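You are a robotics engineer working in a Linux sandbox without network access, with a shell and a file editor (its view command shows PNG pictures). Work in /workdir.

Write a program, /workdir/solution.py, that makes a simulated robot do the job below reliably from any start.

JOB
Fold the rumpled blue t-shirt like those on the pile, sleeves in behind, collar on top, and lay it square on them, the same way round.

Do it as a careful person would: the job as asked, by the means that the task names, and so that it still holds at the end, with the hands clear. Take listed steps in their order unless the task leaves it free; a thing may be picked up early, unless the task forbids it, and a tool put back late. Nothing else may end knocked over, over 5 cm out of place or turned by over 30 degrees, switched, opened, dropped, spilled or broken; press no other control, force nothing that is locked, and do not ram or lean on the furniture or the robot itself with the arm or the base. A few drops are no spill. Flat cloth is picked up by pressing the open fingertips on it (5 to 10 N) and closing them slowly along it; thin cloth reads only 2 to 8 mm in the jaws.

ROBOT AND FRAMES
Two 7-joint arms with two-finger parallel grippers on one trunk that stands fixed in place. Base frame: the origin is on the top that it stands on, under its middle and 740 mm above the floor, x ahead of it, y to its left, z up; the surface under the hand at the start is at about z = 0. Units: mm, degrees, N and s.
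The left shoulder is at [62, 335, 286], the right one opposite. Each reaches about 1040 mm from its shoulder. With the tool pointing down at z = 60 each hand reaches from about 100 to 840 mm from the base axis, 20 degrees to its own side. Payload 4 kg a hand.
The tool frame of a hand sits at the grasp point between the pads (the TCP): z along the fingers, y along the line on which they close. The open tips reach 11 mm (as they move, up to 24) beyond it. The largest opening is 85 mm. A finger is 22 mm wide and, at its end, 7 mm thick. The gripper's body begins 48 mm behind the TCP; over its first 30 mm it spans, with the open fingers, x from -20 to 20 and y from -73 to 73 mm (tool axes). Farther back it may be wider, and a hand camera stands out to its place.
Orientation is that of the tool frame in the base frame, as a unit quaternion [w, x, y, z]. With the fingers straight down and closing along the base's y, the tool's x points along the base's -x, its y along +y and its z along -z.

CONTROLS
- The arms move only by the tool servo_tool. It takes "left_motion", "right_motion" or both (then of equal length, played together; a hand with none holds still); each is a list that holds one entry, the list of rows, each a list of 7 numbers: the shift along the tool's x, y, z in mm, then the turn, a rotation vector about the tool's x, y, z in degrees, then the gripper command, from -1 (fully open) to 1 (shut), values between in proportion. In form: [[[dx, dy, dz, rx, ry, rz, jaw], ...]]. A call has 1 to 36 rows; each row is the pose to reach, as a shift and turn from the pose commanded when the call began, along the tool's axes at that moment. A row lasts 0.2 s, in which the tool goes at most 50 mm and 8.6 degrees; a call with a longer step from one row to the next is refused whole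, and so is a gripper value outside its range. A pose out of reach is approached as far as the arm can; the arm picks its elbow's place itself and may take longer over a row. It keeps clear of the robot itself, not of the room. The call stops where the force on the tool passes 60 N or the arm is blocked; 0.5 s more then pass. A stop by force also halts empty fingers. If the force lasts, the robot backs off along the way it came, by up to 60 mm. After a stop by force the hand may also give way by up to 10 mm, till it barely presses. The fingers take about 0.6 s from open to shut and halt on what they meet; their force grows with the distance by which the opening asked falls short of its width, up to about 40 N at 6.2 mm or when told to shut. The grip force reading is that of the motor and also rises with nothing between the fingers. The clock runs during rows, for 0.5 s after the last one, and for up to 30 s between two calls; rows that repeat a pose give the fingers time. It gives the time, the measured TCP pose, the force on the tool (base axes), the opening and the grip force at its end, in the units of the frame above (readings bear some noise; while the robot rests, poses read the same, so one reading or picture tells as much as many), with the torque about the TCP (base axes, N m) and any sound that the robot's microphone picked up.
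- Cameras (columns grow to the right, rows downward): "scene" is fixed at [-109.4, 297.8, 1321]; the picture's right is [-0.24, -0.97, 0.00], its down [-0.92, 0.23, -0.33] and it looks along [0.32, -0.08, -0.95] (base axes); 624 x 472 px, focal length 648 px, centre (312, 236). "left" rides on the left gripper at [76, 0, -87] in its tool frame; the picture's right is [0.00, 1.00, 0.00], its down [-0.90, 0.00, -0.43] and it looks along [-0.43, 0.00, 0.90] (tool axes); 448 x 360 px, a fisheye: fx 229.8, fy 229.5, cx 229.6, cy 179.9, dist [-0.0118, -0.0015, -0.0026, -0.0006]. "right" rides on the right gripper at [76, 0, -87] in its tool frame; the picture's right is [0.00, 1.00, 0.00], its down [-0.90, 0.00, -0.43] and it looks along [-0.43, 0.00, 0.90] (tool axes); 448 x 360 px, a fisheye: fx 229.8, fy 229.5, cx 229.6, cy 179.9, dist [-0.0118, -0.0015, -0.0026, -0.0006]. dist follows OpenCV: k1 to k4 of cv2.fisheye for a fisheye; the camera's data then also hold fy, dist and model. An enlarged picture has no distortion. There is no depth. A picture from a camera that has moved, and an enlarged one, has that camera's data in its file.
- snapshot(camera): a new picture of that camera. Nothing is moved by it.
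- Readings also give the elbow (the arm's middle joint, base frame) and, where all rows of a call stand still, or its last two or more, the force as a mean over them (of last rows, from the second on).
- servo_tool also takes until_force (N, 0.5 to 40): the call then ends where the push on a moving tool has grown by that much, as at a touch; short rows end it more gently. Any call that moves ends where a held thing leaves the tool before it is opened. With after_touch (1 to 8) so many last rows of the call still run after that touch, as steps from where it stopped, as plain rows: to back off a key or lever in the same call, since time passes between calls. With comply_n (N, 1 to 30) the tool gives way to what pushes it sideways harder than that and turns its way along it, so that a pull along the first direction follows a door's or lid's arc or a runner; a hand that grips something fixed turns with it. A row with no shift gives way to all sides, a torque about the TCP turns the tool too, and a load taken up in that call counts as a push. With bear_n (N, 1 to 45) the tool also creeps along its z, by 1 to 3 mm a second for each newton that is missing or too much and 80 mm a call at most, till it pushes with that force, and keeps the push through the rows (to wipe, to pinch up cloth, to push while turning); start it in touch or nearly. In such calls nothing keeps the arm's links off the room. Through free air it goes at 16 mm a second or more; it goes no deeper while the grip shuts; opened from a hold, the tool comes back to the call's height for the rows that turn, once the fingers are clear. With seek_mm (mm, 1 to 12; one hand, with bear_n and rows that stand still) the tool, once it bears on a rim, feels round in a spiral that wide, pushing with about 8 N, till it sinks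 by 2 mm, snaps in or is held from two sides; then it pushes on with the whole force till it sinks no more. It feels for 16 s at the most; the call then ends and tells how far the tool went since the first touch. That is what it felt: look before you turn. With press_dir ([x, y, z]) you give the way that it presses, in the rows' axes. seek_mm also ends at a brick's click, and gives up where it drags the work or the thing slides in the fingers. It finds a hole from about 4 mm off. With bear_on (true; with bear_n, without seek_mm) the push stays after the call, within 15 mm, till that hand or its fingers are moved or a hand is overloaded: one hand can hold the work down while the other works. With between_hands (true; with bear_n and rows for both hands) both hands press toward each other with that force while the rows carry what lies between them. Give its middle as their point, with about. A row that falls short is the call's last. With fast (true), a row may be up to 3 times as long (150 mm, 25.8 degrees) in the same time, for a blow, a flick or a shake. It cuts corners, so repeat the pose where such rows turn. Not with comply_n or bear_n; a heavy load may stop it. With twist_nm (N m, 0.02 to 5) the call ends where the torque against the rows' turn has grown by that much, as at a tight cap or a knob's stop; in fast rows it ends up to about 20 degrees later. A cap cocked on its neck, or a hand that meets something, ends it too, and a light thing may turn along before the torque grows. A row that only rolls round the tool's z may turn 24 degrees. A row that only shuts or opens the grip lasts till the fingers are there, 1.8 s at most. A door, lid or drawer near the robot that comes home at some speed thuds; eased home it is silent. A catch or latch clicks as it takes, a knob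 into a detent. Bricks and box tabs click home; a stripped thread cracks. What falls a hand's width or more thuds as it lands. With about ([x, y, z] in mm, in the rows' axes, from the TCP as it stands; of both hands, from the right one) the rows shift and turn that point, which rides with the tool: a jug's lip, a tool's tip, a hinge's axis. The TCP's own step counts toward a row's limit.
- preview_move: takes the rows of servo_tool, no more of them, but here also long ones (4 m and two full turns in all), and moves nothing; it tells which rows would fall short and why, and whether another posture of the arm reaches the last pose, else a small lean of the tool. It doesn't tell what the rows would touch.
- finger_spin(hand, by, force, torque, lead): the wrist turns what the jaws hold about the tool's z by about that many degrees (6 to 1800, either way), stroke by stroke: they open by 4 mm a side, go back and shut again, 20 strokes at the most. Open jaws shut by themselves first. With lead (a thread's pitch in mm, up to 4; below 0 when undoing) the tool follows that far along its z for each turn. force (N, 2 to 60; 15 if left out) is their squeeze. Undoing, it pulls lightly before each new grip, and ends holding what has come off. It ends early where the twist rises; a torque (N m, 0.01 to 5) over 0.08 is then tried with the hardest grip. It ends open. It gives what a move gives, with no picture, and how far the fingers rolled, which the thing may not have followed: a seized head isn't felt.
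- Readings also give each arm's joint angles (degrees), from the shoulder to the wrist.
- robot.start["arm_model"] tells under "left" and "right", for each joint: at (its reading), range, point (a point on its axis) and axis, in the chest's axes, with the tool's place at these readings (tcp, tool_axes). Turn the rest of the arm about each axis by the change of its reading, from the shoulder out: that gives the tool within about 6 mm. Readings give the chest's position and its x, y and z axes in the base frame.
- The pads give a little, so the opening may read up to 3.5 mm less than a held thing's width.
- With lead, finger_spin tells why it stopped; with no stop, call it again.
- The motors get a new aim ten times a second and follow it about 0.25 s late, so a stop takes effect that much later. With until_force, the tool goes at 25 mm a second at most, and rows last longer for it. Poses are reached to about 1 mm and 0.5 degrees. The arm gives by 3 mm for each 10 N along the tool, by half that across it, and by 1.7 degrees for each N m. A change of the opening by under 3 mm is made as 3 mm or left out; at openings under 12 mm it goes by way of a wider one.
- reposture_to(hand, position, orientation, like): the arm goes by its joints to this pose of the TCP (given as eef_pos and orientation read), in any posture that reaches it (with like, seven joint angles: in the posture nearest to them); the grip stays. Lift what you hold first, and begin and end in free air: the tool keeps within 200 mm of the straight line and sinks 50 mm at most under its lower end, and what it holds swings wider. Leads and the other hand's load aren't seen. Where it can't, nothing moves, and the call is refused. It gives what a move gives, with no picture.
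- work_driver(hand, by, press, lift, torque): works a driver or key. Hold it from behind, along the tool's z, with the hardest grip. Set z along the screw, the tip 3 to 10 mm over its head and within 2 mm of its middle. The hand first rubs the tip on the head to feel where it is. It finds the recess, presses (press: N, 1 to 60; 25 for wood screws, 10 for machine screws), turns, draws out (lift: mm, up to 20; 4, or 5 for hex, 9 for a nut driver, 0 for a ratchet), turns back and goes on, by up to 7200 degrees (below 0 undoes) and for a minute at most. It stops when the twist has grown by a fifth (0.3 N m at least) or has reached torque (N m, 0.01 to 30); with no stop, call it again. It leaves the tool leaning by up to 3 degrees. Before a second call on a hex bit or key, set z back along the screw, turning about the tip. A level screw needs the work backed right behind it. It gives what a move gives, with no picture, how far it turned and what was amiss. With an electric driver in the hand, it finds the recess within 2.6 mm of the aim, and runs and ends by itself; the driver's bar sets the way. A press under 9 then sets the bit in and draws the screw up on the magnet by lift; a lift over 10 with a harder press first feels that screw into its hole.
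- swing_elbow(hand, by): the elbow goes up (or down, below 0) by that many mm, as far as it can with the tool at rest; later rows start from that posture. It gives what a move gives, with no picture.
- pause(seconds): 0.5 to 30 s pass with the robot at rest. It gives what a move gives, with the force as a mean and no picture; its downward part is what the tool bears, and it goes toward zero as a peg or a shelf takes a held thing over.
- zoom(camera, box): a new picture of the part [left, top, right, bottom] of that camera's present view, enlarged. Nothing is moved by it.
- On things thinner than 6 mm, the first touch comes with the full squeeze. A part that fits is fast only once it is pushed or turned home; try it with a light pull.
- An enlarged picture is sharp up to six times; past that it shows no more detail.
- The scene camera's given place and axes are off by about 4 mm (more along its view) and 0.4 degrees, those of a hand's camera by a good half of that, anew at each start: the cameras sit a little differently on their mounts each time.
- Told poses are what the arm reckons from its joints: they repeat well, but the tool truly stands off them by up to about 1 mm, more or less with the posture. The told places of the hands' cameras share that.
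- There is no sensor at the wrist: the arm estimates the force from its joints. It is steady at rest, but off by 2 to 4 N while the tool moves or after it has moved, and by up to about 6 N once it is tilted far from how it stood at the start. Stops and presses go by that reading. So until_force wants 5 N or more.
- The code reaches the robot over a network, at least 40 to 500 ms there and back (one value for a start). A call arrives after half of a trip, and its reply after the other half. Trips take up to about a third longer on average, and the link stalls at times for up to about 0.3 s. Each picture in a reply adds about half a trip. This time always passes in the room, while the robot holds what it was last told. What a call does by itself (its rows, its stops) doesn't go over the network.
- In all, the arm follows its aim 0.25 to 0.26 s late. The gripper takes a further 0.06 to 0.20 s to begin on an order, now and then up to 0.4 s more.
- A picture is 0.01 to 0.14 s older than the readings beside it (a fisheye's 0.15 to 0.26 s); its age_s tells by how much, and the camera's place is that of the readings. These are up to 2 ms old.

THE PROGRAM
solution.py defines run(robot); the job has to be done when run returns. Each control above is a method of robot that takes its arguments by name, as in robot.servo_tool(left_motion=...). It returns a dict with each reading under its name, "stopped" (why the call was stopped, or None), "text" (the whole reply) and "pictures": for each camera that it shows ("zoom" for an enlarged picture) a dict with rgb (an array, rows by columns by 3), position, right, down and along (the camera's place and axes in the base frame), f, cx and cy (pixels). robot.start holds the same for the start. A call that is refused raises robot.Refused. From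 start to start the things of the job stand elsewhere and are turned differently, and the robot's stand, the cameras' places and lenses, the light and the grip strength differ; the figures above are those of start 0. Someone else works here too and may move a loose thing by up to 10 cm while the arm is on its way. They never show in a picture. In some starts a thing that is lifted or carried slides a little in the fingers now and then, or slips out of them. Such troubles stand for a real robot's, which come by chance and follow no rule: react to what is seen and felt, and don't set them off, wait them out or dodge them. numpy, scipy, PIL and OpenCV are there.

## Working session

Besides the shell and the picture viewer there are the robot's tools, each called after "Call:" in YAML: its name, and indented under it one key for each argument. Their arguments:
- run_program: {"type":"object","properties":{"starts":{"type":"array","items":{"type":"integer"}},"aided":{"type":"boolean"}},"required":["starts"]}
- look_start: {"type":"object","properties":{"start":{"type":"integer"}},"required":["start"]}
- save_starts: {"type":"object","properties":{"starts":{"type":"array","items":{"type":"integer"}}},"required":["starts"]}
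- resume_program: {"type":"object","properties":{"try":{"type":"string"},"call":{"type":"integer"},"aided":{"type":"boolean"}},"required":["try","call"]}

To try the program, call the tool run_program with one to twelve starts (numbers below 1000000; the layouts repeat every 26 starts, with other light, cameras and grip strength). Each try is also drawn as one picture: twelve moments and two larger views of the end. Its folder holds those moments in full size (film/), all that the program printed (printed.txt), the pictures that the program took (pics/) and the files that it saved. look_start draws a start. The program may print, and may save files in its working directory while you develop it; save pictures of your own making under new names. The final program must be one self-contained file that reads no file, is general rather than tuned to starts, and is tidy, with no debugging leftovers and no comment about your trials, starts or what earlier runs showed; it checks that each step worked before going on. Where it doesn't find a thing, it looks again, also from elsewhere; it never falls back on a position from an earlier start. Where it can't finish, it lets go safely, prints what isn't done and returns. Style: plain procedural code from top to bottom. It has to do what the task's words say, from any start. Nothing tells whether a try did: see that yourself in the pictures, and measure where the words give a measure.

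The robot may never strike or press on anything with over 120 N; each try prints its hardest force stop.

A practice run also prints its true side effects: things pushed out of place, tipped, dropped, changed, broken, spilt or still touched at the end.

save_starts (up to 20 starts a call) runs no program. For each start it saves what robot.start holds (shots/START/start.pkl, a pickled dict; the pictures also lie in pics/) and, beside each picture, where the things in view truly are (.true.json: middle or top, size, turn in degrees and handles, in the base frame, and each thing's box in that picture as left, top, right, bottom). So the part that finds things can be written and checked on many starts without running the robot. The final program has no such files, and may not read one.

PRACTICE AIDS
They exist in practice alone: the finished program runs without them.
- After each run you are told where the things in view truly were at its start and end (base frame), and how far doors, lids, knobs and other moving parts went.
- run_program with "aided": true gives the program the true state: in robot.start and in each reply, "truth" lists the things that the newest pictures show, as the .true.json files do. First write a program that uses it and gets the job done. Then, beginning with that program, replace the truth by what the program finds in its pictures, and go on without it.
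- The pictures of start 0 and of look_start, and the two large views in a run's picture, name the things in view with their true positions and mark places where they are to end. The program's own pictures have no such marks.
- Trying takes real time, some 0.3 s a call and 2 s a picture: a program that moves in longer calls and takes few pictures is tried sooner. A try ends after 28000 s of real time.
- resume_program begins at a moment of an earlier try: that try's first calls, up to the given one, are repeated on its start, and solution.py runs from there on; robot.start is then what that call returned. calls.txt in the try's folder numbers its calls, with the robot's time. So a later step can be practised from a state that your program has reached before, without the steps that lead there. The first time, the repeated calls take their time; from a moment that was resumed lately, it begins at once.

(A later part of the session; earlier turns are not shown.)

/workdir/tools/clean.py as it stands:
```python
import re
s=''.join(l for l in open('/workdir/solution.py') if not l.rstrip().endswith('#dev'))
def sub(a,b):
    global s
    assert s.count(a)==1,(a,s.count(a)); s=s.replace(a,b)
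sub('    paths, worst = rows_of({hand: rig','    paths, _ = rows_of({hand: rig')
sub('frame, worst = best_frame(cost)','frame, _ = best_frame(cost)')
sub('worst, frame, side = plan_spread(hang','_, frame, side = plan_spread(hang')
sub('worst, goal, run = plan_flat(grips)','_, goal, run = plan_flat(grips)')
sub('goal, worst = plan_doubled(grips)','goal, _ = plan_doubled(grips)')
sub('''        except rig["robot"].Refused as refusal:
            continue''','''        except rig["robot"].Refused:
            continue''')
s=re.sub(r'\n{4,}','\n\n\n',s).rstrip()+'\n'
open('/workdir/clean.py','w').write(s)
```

```bash
cd /workdir && sed -n 1,420p clean.py
```

```text
"""Fold a rumpled t-shirt like those on the pile and lay it square on them.

The shirt is shaken out by taking its lowest point from hand to hand, and laid
down so that its shoulders show. Hung from the shoulders, it is laid down
doubled to the length of the pile. Hung from one side fold, it is laid on the
pile so that both sides and sleeves end behind. A look after each step decides
the next one.

Places on the table are complex numbers x + iy, in mm. A frame is a pair
(origin, unit direction). A shirt's frame has its origin between the two neck
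points, and its direction points out of the collar.
"""
import time
from contextlib import suppress
from itertools import product

import cv2
import numpy as np
from scipy import ndimage, stats
from scipy.spatial.transform import Rotation

HANDS = ("left", "right")
OTHER = {"left": "right", "right": "left"}
OUTWARD = {"left": 1, "right": -1}

# Robot: links, fingertips past the TCP, and the camera mast that leans back between the arms.
SHOULDER_Z, UPPER_ARM, FOREARM, HAND, TIPS = 286, 421, 314, 334, 24
POST, POST_GAP = -50 + 0j, 92
MAST = np.r_[np.linspace([25, 0, 0], [-265, 0, 1100], 23), np.linspace([45, 0, 110], [-110, 0, 110], 4),
             np.linspace([-52, 0, 852], [-160, 0, 852], 3), [[-85, 0, 785]]]
LOOK_Z = 400
OPEN, NARROW, SHUT = 85, 50, 0

# The neighbouring bench: its height over the table, and the distance that hands keep from it.
BENCH_Z, BENCH_GAP = 160, 65

# Garment: its pattern, and its size when folded.
SHIRT_LENGTH, SHIRT_HALF, SLEEVE_HALF = 660, 245, 349
NECK_HALF, NECK_DIP, SEAM_HALF, SEAM_DOWN, SLEEVE_DOWN = 73, 25, 204, 62, 189
SLEEVE_SHAPE = np.array([-80 + 225j, -189 + 349j, -298 + 254j, -278 + 231j])
HEM_SHAPE = np.array([-470 + 245j, -660 + 245j, -660 + 55j])
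FOLD_LENGTH, FOLD_HALF, PILE_Z = 364, 142, 39
HEAP_AREA = 75000

# What the jaws read at least when they hold a fold of the doubled shirt.
DOUBLE_FOLD = 4.6

# The bands of the print: from and to below the neck, half width, and how much redder and bluer than the cloth.
PRINT_BANDS = (157, 195, 102, 1, 0.6), (202, 208, 101, 0.8, 0), (217, 229, 89, 0.8, 0)
PRINT_DOWN = 185

# Laying: how far the hands travel, and how far from the middle they take the cloth.
SPREAD_RUN, FLAT_RUN, WIDE_GRIP = 430, 480, 222

# Where folds are aimed, from the neck and from the middle; they roll a little as they are laid.
WAIST_LINE, NEAR_LINE, FAR_LINE = 350, 149, 162

# How much lower the waist fold settles in a shirt that was turned over and drawn well out.
WAIST_CREEP = 7

# How far the lower end of the doubled shirt hangs toward its waist.
FLARE = 8

# No new shaking is begun after this many seconds on the robot's clock or on the computer's; a fifth later, no other step.
ROBOT_TIME, COMPUTER_TIME = 1800, 16000

# The plan view into which pictures are drawn.
CELL, CORNER, CELLS = 2.5, -650 - 950j, 640
PLAN = CORNER + CELL * (np.arange(CELLS)[:, None] + 1j * np.arange(CELLS))

rig = {}
world = {}


class Missed(Exception):
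    """A pinch has caught no cloth, and the hands have left the shirt as it lay."""


def turn(degrees):
    return np.exp(1j * np.radians(degrees))


def bearing(vector):
    return np.degrees(np.angle(vector))


def near(angle, middle, period=360):
    """The equivalent of an angle that lies nearest to middle."""
    return middle + (angle - middle + period / 2) % period - period / 2


def over(value, limit=0):
    return np.maximum(value - limit, 0)


def place(frame, points):
    return frame[0] + frame[1] * points


def local(frame, points):
    return (points - frame[0]) / frame[1]


def along_line(corners):
    """Points on a line through corners, CELL apart."""
    run = np.cumsum(abs(np.diff(corners, prepend=corners[0])))
    return np.interp(np.arange(0, run[-1], CELL), run, corners)


def mesh(along, across):
    return (np.asarray(along)[:, None] + 1j * np.asarray(across)).ravel()


def unit(vector):
    return vector / (abs(vector) + 1e-9)


def inside(box, points):
    """Depth of points in a rectangle, given as (centre frame, half length, half width)."""
    points = local(box[0], points)
    return np.minimum(box[1] - abs(points.real), box[2] - abs(points.imag))


# ------------------------------------------------------------------ moving
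# A hand's state is [x, y, z of the shut fingertips, yaw, gap, lean x, lean y].

def aim(point=None, z=np.nan, yaw=np.nan, gap=np.nan, lean=None):
    """A goal for a hand; what is left out stays as it is."""
    point, lean = (complex(np.nan, np.nan) if v is None else v for v in (point, lean))
    return np.array([point.real, point.imag, z, yaw, gap, lean.real, lean.imag])


def leg(goals, step=45, rows=1, paired=False):
    """One stretch of a move: mm a row, least rows, and whether cloth joins the hands."""
    return goals, step, rows, paired


def both(**goal):
    return {hand: aim(**goal) for hand in HANDS}


def spots(states=None):
    return {hand: complex(*state[:2]) for hand, state in (states or rig["state"]).items()}


def spot(hand):
    return spots()[hand]


def swing(points, goals):
    """How far the line between the hands turns when they go from points to goals."""
    return near(bearing(goals["left"] - goals["right"]), 90) - near(bearing(points["left"] - points["right"]), 90)


def heading(hand, point):
    """Bearing from the arm's base, with the seam of the angle toward the post."""
    return near(bearing(point - rig["base"][hand]), 80 * OUTWARD[hand])


def least_tilt(radius, z):
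    """The smallest outward tilt of the tool with which the arm gets there in comfort."""
    tilt = np.radians(np.arange(-35, 95, 0.5))
    out = radius[:, None] - HAND * np.sin(tilt)
    up = z[:, None] + HAND * np.cos(tilt) - SHOULDER_Z
    span = np.hypot(out, up)
    elbow = np.arccos(np.clip((span ** 2 - UPPER_ARM ** 2 - FOREARM ** 2) / (2 * UPPER_ARM * FOREARM), -1, 1))
    shoulder = np.arctan2(out, up) - np.arctan2(FOREARM * np.sin(elbow), UPPER_ARM + FOREARM * np.cos(elbow))
    wrist = np.degrees(np.pi - tilt - shoulder - elbow)
    cost = over(span, 715) + over(270, span) + 5 * over(wrist, 104) + 1e-3 * abs(tilt)
    return np.degrees(tilt[np.argmin(cost, axis=1)])


def poses(hand, states):
    """TCP positions and orientations for rows of states."""
    out = states[:, 0] + 1j * states[:, 1] - rig["base"][hand]
    lean = least_tilt(abs(out), states[:, 2]) * out / abs(out) + states[:, 5] + 1j * states[:, 6]
    level = np.zeros(len(states))
    rotation = (Rotation.from_rotvec(np.c_[lean.imag, -lean.real, level], degrees=True)
                * Rotation.from_rotvec(np.c_[level, level, states[:, 3]], degrees=True)
                * Rotation.from_rotvec([np.pi, 0, 0]))
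    return states[:, :3] - rotation.apply([0, 0, TIPS]), rotation


def measured(hand):
    w, x, y, z = rig["reading"][hand + "_orientation"]
    return np.array(rig["reading"][hand + "_eef_pos"], float), Rotation.from_quat([x, y, z, w])


def resync(hand):
    """Take the hand's state from its reading."""
    position, rotation = rig["sent"][hand] = measured(hand)
    state = rig["state"][hand]
    state[:3] = position + rotation.apply([0, 0, TIPS])
    x, y, z = rotation.apply([0, 0, 1])
    lean = np.degrees(np.arccos(np.clip(-z, -1, 1))) * turn(bearing(complex(x, y)))
    upright = Rotation.from_rotvec([-lean.imag, lean.real, 0], degrees=True) * rotation
    state[3] = near(bearing(complex(*upright.apply([1, 0, 0])[:2])), state[3])
    out = spot(hand) - rig["base"][hand]
    lean -= least_tilt(np.array([abs(out)]), state[2:3])[0] * out / abs(out)
    state[5:] = lean.real, lean.imag


def keep(reply):
    rig["reading"] = {**rig["reading"], **reply}
    return reply


def between(start, end, paired):
    """States on the way, about 10 mm apart: round each arm's base, or round the middle of a pair."""
    shares = np.linspace(0, 1, 6 + int(max(np.linalg.norm(end[hand][:3] - start[hand][:3]) for hand in start) / 10))
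    states = {hand: start[hand] + shares[:, None] * (end[hand] - start[hand]) for hand in start}
    for hand in start:
        if paired:
            centre_a, centre_b = sum(spots(start).values()) / 2, sum(spots(end).values()) / 2
            middle = 90 * OUTWARD[hand]
        else:
            centre_a = centre_b = rig["base"][hand]
            middle = 80 * OUTWARD[hand]
        a, b = spots(start)[hand] - centre_a, spots(end)[hand] - centre_b
        by = near(bearing(b), middle) - near(bearing(a), middle)
        point = centre_a + shares * (centre_b - centre_a) + a * (1 + shares * (abs(b / a) - 1)) * turn(shares * by)
        states[hand][:, 0], states[hand][:, 1] = point.real, point.imag
    return states


def squeeze(points, others, distance):
    """For rows of points: the cost of coming within a distance of other points."""
    gaps = np.linalg.norm(points[:, :, None] - others, axis=-1).min(axis=(1, 2))
    return over(distance, gaps) ** 2 / 15


def posture(hand, states):
    """Points along an arm for rows of states, and the cost of each for the joints and for what stands fixed."""
    positions, rotations = poses(hand, states)
    base, axis = rig["base"][hand], rotations.apply([0, 0, 1])
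    wrist = positions - (HAND - TIPS) * axis
    out = wrist[:, 0] + 1j * wrist[:, 1] - base
    aside = out / unit(states[:, 0] + 1j * states[:, 1] - base)
    line = np.copysign(abs(out), aside.real) + 1j * (wrist[:, 2] - SHOULDER_Z)
    span = abs(line)
    upper = UPPER_ARM * unit(line) * np.exp(1j * np.arccos(np.clip((span ** 2 + UPPER_ARM ** 2 - FOREARM ** 2) / (2 * span * UPPER_ARM), -1, 1)))
    elbow = base + upper.real * unit(out) * np.sign(aside.real)
    elbow = np.c_[elbow.real, elbow.imag, SHOULDER_Z + upper.imag]
    fore = (wrist - elbow) / np.linalg.norm(wrist - elbow, axis=1, keepdims=True)
    points = np.stack([*np.linspace([[base.real, base.imag, SHOULDER_Z]], elbow, 5)[2:], *np.linspace(elbow, wrist, 5)[1:],
                       *np.linspace(wrist, positions - 85 * axis, 4)[1:]], axis=1)
    bend = np.degrees(np.arccos(np.clip((fore * axis).sum(1), -1, 1)))
    roll = rotations.inv().apply(fore) @ [1, 1j, 0]
    cost = 3 * (over(span, 724) + over(265, span)) + 6 * over(bend, 107) + 6 * abs(roll) * over(abs(bearing(roll)), 155)
    cost += over(130, abs(out)) * abs(unit(aside).imag) + 3 * over(100, points[:, -1, 2])
    points = np.concatenate([points, (positions + rotations.apply([55, 0, -87]))[:, None]], axis=1)
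    columns = np.concatenate([np.linspace([foot.real, foot.imag, 0], [foot.real, foot.imag, SHOULDER_Z + 110 * (arm != hand)], 7)
                              for arm, foot in rig["base"].items()])
    by_bench = np.minimum(inside(world["bench"], points @ [1, 1j, 0]), BENCH_Z - points[..., 2]).max(1)
    return points, cost + squeeze(points, MAST, 100) + squeeze(points, columns, 120) + over(by_bench, -65) ** 2 / 5


def steer(states):
    """Lean and turn a pair of hands, step by step, so that the arms keep clear. Tells the worst cost on the way."""
    (left, left_cost), (right, right_cost) = (posture(hand, states[hand]) for hand in HANDS)
    if (left_cost + right_cost + squeeze(left, right[:, None], 130)).max() < 2 and all(abs(way[0, 5:]).max() < 3 for way in states.values()):
        return 0
    nudges = np.zeros((75, 7))
    nudges[:, [3, 5, 6]] = np.stack(np.meshgrid([0, -5, 5], [0, -2, 2, -4, 4], [0, -2, 2, -4, 4]), -1).reshape(-1, 3)
    arms, changes, worst = {"left": left[0], "right": right[0]}, {hand: np.zeros_like(states[hand]) for hand in HANDS}, 0
    for i in range(1, len(left)):
        for hand in HANDS:
            change = changes[hand][i - 1] + nudges
            options = states[hand][i] + change
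            points, cost = posture(hand, options)
            cost += squeeze(points, arms[OTHER[hand]], 130)
            best = np.argmin(cost + 0.3 * np.hypot(options[:, 5], options[:, 6]) + 0.5 * abs(change[:, 3]))
            changes[hand][i], arms[hand], worst = change[best], points[best], max(worst, cost[best])
    for hand in HANDS:
        states[hand][1:] += ndimage.gaussian_filter1d(changes[hand], 1.5, axis=0, mode="nearest")[1:]
    return worst


def take_turns(states):
    """Let two free hands go together, or one after the other where that keeps the arms farther apart."""
    left, right = (posture(hand, states[hand])[0] for hand in HANDS)
    run = np.arange(len(left))
    early, late = np.r_[run, 0 * run + run[-1]], np.r_[0 * run, run]
    orders = (run, run), (early, late), (late, early)
    costs = [squeeze(left[i], right[j][:, None], 170).max() + 15 * (i is not run) for i, j in orders]
    return {hand: states[hand][order] for hand, order in zip(HANDS, orders[np.argmin(costs)])}


def rows_of(now, legs):
    """The state of each hand in every row of legs that begin at now, and the worst cost of steering."""
    fast = max(one[1] for one in legs) > 48
    paths, worst = {hand: [] for hand in now}, 0
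    for goals, step, rows, paired in legs:
        end = {hand: np.where(np.isnan(goals.get(hand, aim())), now[hand], goals.get(hand, aim())) for hand in now}
        for hand in HANDS * paired:
            end[hand][3] += swing(spots(now), spots(end)) * np.isnan(goals[hand][3])
        states = between(now, end, paired)
        if paired:
            worst = max(worst, steer(states))
        elif len(goals) > 1:
            states = take_turns(states)
        need = 0
        for hand, way in states.items():
            positions, rotations = poses(hand, way)
            shift = np.maximum(np.linalg.norm(np.diff(way[:, :3], axis=0), axis=1) / step,
                               np.linalg.norm(np.diff(positions, axis=0), axis=1) / (130 if fast else 46))
            twist = np.degrees((rotations[:-1].inv() * rotations[1:]).magnitude()) / (14 if fast else 7)
            need = np.maximum(np.maximum(need, (rows - 1e-6) / len(shift)), np.maximum(shift, twist))
        total = np.r_[0, np.cumsum(need)]
        at_rows = np.linspace(0, total[-1], int(np.ceil(total[-1])) + 1)[1:]
        for hand, way in states.items():
            paths[hand].extend(np.transpose([np.interp(at_rows, total, column) for column in way.T]))
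        now = {hand: way[-1] for hand, way in states.items()}
    return {hand: np.array(path) for hand, path in paths.items()}, worst


def send(paths, options):
    """Play up to 36 states a hand. Tells why the call stopped, if it did."""
    motions, ends = {}, {}
    for hand, states in paths.items():
        positions, rotations = poses(hand, states)
        position, rotation = rig["sent"][hand]
        rows = np.c_[rotation.inv().apply(positions - position),
                     (rotation.inv() * rotations).as_rotvec(degrees=True),
                     np.clip(1 - 2 * states[:, 4] / OPEN, -1, 1)]
        motions[hand + "_motion"] = [rows.tolist()]
        ends[hand] = positions[-1], rotations[-1]
    try:
        stopped = keep(rig["robot"].servo_tool(**motions, **options))["stopped"]
    except rig["robot"].Refused as refusal:
        keep(rig["robot"].pause(seconds=0.5))
        stopped = str(refusal)
    for hand, (position, rotation) in ends.items():
        rig["state"][hand], rig["sent"][hand] = paths[hand][-1].copy(), (position, rotation)
        true_position, true_rotation = measured(hand)
        miss, twist = np.linalg.norm(true_position - position), (true_rotation.inv() * rotation).magnitude()
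        if stopped or "bear_n" in options or miss > 4 or twist > 0.025:
            resync(hand)
        if stopped:
            opening = rig["reading"][hand + "_opening"]
            rig["state"][hand][4] = SHUT if opening < 18 else opening
    return stopped


def move(*legs, **options):
    """Play legs one after another, going on after a row that falls a little short.

    A stop raises RuntimeError, unless a touch was asked for.
    """
    paths, _ = rows_of({hand: rig["state"][hand] for hand in HANDS if any(hand in one[0] for one in legs)}, legs)
    if max(one[1] for one in legs) > 48:
        options["fast"] = True
    while min(map(len, paths.values())):
        batch = {hand: path[:36] for hand, path in paths.items()}
        stopped = send(batch, options)
        if stopped and "until_force" in options:
            return
        if stopped:
            raise RuntimeError(stopped)
        misses = np.max([np.linalg.norm(path[:, :3] - rig["state"][hand][:3], axis=1) for hand, path in batch.items()], axis=0)
        last = len(misses) - 1
        if "out of reach" in rig["reading"]["text"]:
            last, options = np.argmin(misses), options or {"fast": True}
        if misses[last] > 60 and "bear_n" not in options:
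            raise RuntimeError("an arm has fallen short")
        paths = {hand: path[last + 1:] for hand, path in paths.items()}


def rest(hand, radius=340):
    """The goal at which an empty hand is out of the way."""
    return aim(rig["base"][hand] + radius * turn(30 * OUTWARD[hand]), LOOK_Z, 30 * OUTWARD[hand], OPEN, 0j)


def make_way(holder, goal):
    """A leg that swings the holding hand outward, as far as the other hand needs to pass it and the cloth under it on the way to a goal."""
    free, base = OTHER[holder], rig["base"][holder]
    passing = posture(free, between({free: rig["state"][free]}, {free: goal}, False)[free])[0].reshape(-1, 3)
    angles = OUTWARD[holder] * np.arange(0, 61, 10)
    points = base + (spot(holder) - base) * turn(angles)
    states = np.tile(rig["state"][holder], (len(angles), 1))
    states[:, 0], states[:, 1], states[:, 3] = points.real, points.imag, states[:, 3] + angles
    arm, cost = posture(holder, states)
    cloth = np.linspace(states[:, :3], states[:, :3] * [1, 1, 0], 8, axis=1)
    cost += squeeze(np.concatenate([arm, cloth], axis=1), passing, 170) + 5 * overhang(points, -60) + 2 * abs(angles)
    return leg({holder: states[np.argmin(cost)]}, 60)


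def unwind(allowed):
    """Bring each arm whose elbow has swivelled more than allowed to rest by its joints, so that it has room to turn again."""
    for attempt, hand in product(range(3), HANDS):
        if abs(rig["reading"][hand + "_joint angles"][2]) < max(allowed, 30 * attempt):
            continue
        if rig["state"][hand][2] < 300:
            with suppress(RuntimeError):
                move(leg({hand: aim(z=LOOK_Z)}, 60))
        state = rest(hand, 400 + 50 * attempt)
        if holds(hand):
            state[2], state[4] = 600, SHUT
        positions, rotations = poses(hand, state[None])
        x, y, z, w = rotations[0].as_quat().tolist()
        try:
            keep(rig["robot"].reposture_to(hand=hand, position=positions[0].tolist(), orientation=[w, x, y, z],
                                           like=[-OUTWARD[hand] * float(state[3]), 15, 0, 72, 0, 95, 0]))
        except rig["robot"].Refused:
            continue
        rig["state"][hand] = state
        resync(hand)


def holds(hand):
    return rig["state"][hand][4] == SHUT and rig["reading"][hand + "_opening"] > 0.5


def check_hold(*hands):
    for hand in hands:
        if not holds(hand):
            raise RuntimeError("the %s hand has lost the shirt" % hand)


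def wrist_turn(hand, point, closing, spin):
```

```bash
cd /workdir && sed -n 510,524p clean.py; echo ...; for n in 1072 1124 1127 1197 1283 1325 1335; do echo "--- $n"; sed -n "$((n-2)),$((n+2))p" clean.py; done; sed -n 1470,1592p clean.py
```

```text
    """Where points at height z show in a hand camera's picture, and whether they do."""
    offset = np.stack([points.real, points.imag, np.full(points.shape, z)], -1) - picture["position"]
    flat = offset @ picture["right"] + 1j * (offset @ picture["down"])
    angle = np.arctan2(abs(flat), offset @ picture["along"])
    flat *= angle * np.polyval([*picture["dist"][::-1], 1], angle ** 2) / (abs(flat) + 1e-9)
    column, row = picture["cx"] + picture["f"] * flat.real, picture["cy"] + picture["fy"] * flat.imag
    height, width = picture["rgb"].shape[:2]
    fingers = (flat.imag > 0.34) | (abs(abs(flat.real) - 0.39) < 0.6 * flat.imag - 0.01) & (flat.imag > 0.1)
    seen = (angle < 1.03) & (column > 1) & (column < width - 2) & (row > 1) & ~fingers
    return column.astype(np.float32), row.astype(np.float32), seen


def sample(image, points):
    index = (points - CORNER) / CELL
    return image[np.clip(np.rint(index.real), 0, CELLS - 1).astype(int), np.clip(np.rint(index.imag), 0, CELLS - 1).astype(int)]
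...
--- 1072
        view["chest"] = find_print(view, view["shirt"])
        if view["yoke"] or view["chest"]:
            points = place(view["yoke"], top_edge(np.linspace(-250, 250, 9))) if view["yoke"] else place(view["chest"], mesh([-200, -WAIST_LINE], [-230, 230]))
            if sample(view["seen"], points).all():
                break
--- 1124
    def cost(frame):
        total = sum(crowding(place(frame, s), 120) for s in (30, 110, 190)) + crowding(place(frame, 300), 60) + crowding(place(frame, run), 20) / 2
        total = total + 3 * sum(strain(taker, place(frame, s), 300, 690) for s in (20, 190)) + sum(by_bench(place(frame, s), 90) for s in (0, run)) / 2
        total = total + 3 * sum(strain(holder, place(frame, s), 250, 720) for s in (0, run / 2, run))
        total = total + 3 * clash({taker: place(frame, 190), holder: place(frame, run)}) + 0.3 * shunned(place(frame, 100), 200)
--- 1127
        total = total + 3 * sum(strain(holder, place(frame, s), 250, 720) for s in (0, run / 2, run))
        total = total + 3 * clash({taker: place(frame, 190), holder: place(frame, run)}) + 0.3 * shunned(place(frame, 100), 200)
        return total + 0.1 * abs(place(frame, run) - rig["base"][holder]) + 0.1 * abs(frame[0] - rig["base"][taker]) + 0.03 * abs(frame[0] - spot(holder))

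    frame, _ = best_frame(cost)
--- 1197
        total = total + sum(overhang(point, 0) for point in placed(frame, grips).values())
        total = total + sum(2 * overhang(place(frame, point), most) for most, points in
                            ((-100, [0]), (0, [-200j, 200j]), (150, mesh([-380], [-250, 250])), (150, mesh([-SPREAD_RUN], [-130, 130]))) for point in points)
        total = total + swept_cost(frame, -SPREAD_RUN, 0, half, 85) + 120 * over(frame[1].real)
        for hand in HANDS:
--- 1283
        return total + 0.1 * swept_cost(frame, -290, -150, SLEEVE_HALF, 50) + 0.7 * over(FLAT_RUN, run) - 0.1 * over(run, FLAT_RUN)

    (frame, worst), run = min(((best_frame(lambda f: cost(f, run)), run) for run in FLAT_RUN + np.array([-100, -50, 0, 80])), key=lambda option: option[0][1])
    return worst, frame, run

--- 1325

    path = [(way, 2 * width - 27 - way) for way in sorted({width - sleeve, short, width})] + [(short, short - 27)] * int(short < width)
    return ([pair_leg(gate, width + sleeve + 30) for gate in gates(placed(pile, grips, NEAR_LINE * inward))] + [at(width - sleeve, width + sleeve + 25, 40)],
            [at(*point) for point in path + [(NARROW / 2 + 15, 40), (NARROW / 2, 25)]])

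--- 1335
    now = {hand: np.nan_to_num(goal) for hand, goal in legs[0][0].items()}
    for hand, point in spots(now).items():
        now[hand][3] = heading(hand, point) + wrist_turn(hand, point, 1j * (spots(now)["left"] - spots(now)["right"]), spin_to(spots(now), ends)[hand])
    paths, worst = rows_of(now, legs[1:])
    radii = np.array([abs(ends[hand] - rig["base"][hand]) for hand in HANDS])
    take_corner(view, hand, point)
    return shake_out(hand, 790, sleeve, at_end)


def next_step(stage, view):
    """Do the next step of the folding if the shirt lies right for it. Tells the new stage and where the shirt then lies, or None."""
    yoke, chest = view["yoke"], view["chest"]
    if chest and yoke and abs(chest[0] - yoke[0]) < 15:
        chest = (chest[0] + yoke[0]) / 2, unit(chest[1] + yoke[1])
    if stage == "doubled" and (chest or yoke and face_up(view, yoke)):
        frame = chest or yoke
        length, skew = cross_fold(view, frame) or (FOLD_LENGTH, 0)
        sides = side_edges(view, frame, 285)
        if -23 < length - FOLD_LENGTH < 14 and abs(skew) < 5 and sides.min() > 200:
            return fold_sides((frame[0], frame[1] * turn(skew)), length)
    if stage == "flat" and chest:
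        sides = side_edges(view, chest, WAIST_LINE)
        points, grips, cost = waist_grips(chest, sides)
        if sides.min() > 188 and sides.sum() > 415 and cost < 80:
            return fold_length(chest, points, grips)
    if stage != "doubled" and yoke and shoulders_clear(view):
        points, grips, cost = shoulder_grips(view)
        if cost < 90:
            return lay_flat(view, points, grips)
    return None


def take_off_pile():
    """Pinch the shirt that lies on the pile at a place in easy reach, near a shoulder. Tells the hand."""
    points = place(world["pile"], mesh(np.arange(-60, -330, -20), np.arange(-100, 101, 20)))
    wish = 0.1 * abs(points - place(world["pile"], -70 + 100j)) + 5 * shunned(points, 70)
    costs = {hand: wish + strain(hand, points) + 30 * (hand != sleeve_hand()) for hand in HANDS}
    hand = min(HANDS, key=lambda h: costs[h].min())
    point = points[np.argmin(costs[hand])]
    unwind(20)
    move(leg({OTHER[hand]: rest(OTHER[hand])}, 100))
    pinch({hand: point}, {hand: any_closing(hand, point, world["pile"][1] * 1j ** (1 + len(world["missed"])))}, gap=70, press=10)
    return hand


def time_used():
    return max(rig["reading"]["t"] / ROBOT_TIME, (time.monotonic() - rig["began"]) / COMPUTER_TIME)


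def lies_square():
    """Whether the folded shirt lies smooth and square on the pile. Slight creases pass when little time is left."""
    points = place(pile_box()[0], mesh([-220, 220], [-180, 180]))
    for shift in (0, 150j, -150j):
        view = view_of(points + shift * world["pile"][1], PILE_Z + 17)
        chest = find_print(view, inside(pile_box(), PLAN) > -40)
        if chest:
            break
    farthest, most = past_pile(view)
    if not chest or creases(view, chest) > 95 + 300 * time_used() ** 2:
        return False
    return abs(chest[0] - world["pile"][0]) < 22 and abs(bearing(chest[1] / world["pile"][1])) < 8 and farthest < 26 and most < 16


def extra(costs):
    return {option: cost - min(costs.values()) for option, cost in costs.items()}


def weigh_hands():
    """What it costs extra to hold which side with which hand in each step, with the pile where it is."""
    world["spread"] = extra({hand: plan_spread(380, hand)[0] + 40 * (hand == "right") for hand in HANDS})
    world["sides"] = extra({(side, hand): 12 * weigh_side(side, hand) for side in (1, -1) for hand in HANDS})
    world["doubled"] = extra({side: plan_doubled(apart(side * WIDE_GRIP))[1] for side in (1, -1)})
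    world["flat"] = extra({side: plan_flat(apart(side * 218, -92))[0] for side in (1, -1)})


def sleeve_hand():
    return min(HANDS, key=world["spread"].get)


def job():
    """Tells what isn't done, or None."""
    stage, points = "rumpled", survey()
    weigh_hands()
    while True:
        try:
            if stage == "piled":
                come_back()
                if lies_square():
                    return None
                if time_used() > 1:
                    return "the shirt is on the pile, but doesn't lie neatly."
                print("The shirt doesn't lie neatly; folding it again.")
                holder = take_off_pile()
                stage = "rumpled"
                move(leg({holder: aim(z=790)}, 50))
                stage, points = shake_out(holder, 790, holder)
            view = see_shirt(points)
            if view is None:
                if lies_square():
                    return "I can't find the shirt."
                stage = "piled"
                continue
            unwind(20)
            result = next_step(stage, view) if len(world["missed"]) < 3 and time_used() < 1.2 else None
            if not result and time_used() > 1:
                return "the shirt isn't folded; it lies on the table."
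            stage, points = result or start_over(stage, view)
        except Missed:
            print("The fingers have missed the cloth; looking again.")
        except RuntimeError as trouble:
            print("Starting again:", trouble)
            stage, points = "piled" if stage == "piled" else "rumpled", put_down()
            if time_used() > 1:
                return "I was stopped and have let go of the shirt."


def run(robot):
    rig.update(robot=robot, began=time.monotonic(), reading=robot.start, state={}, sent={}, base={}, gates=[], dazzled=dict.fromkeys(HANDS, False))
    world.update(bench=((5000, 1), 0, 0), heap=True, missed=[])
    for hand in HANDS:
        base = np.add(robot.start["arm_model"][hand]["point"][0], robot.start["chest position"])
        rig["base"][hand], rig["state"][hand] = complex(*base[:2]), aim(yaw=0, gap=OPEN)
        resync(hand)
    try:
        undone = job()
    except RuntimeError as trouble:
        undone = "the shirt isn't folded: %s." % trouble
    print("Not done: " + undone if undone else "The shirt lies folded on the pile.")
```

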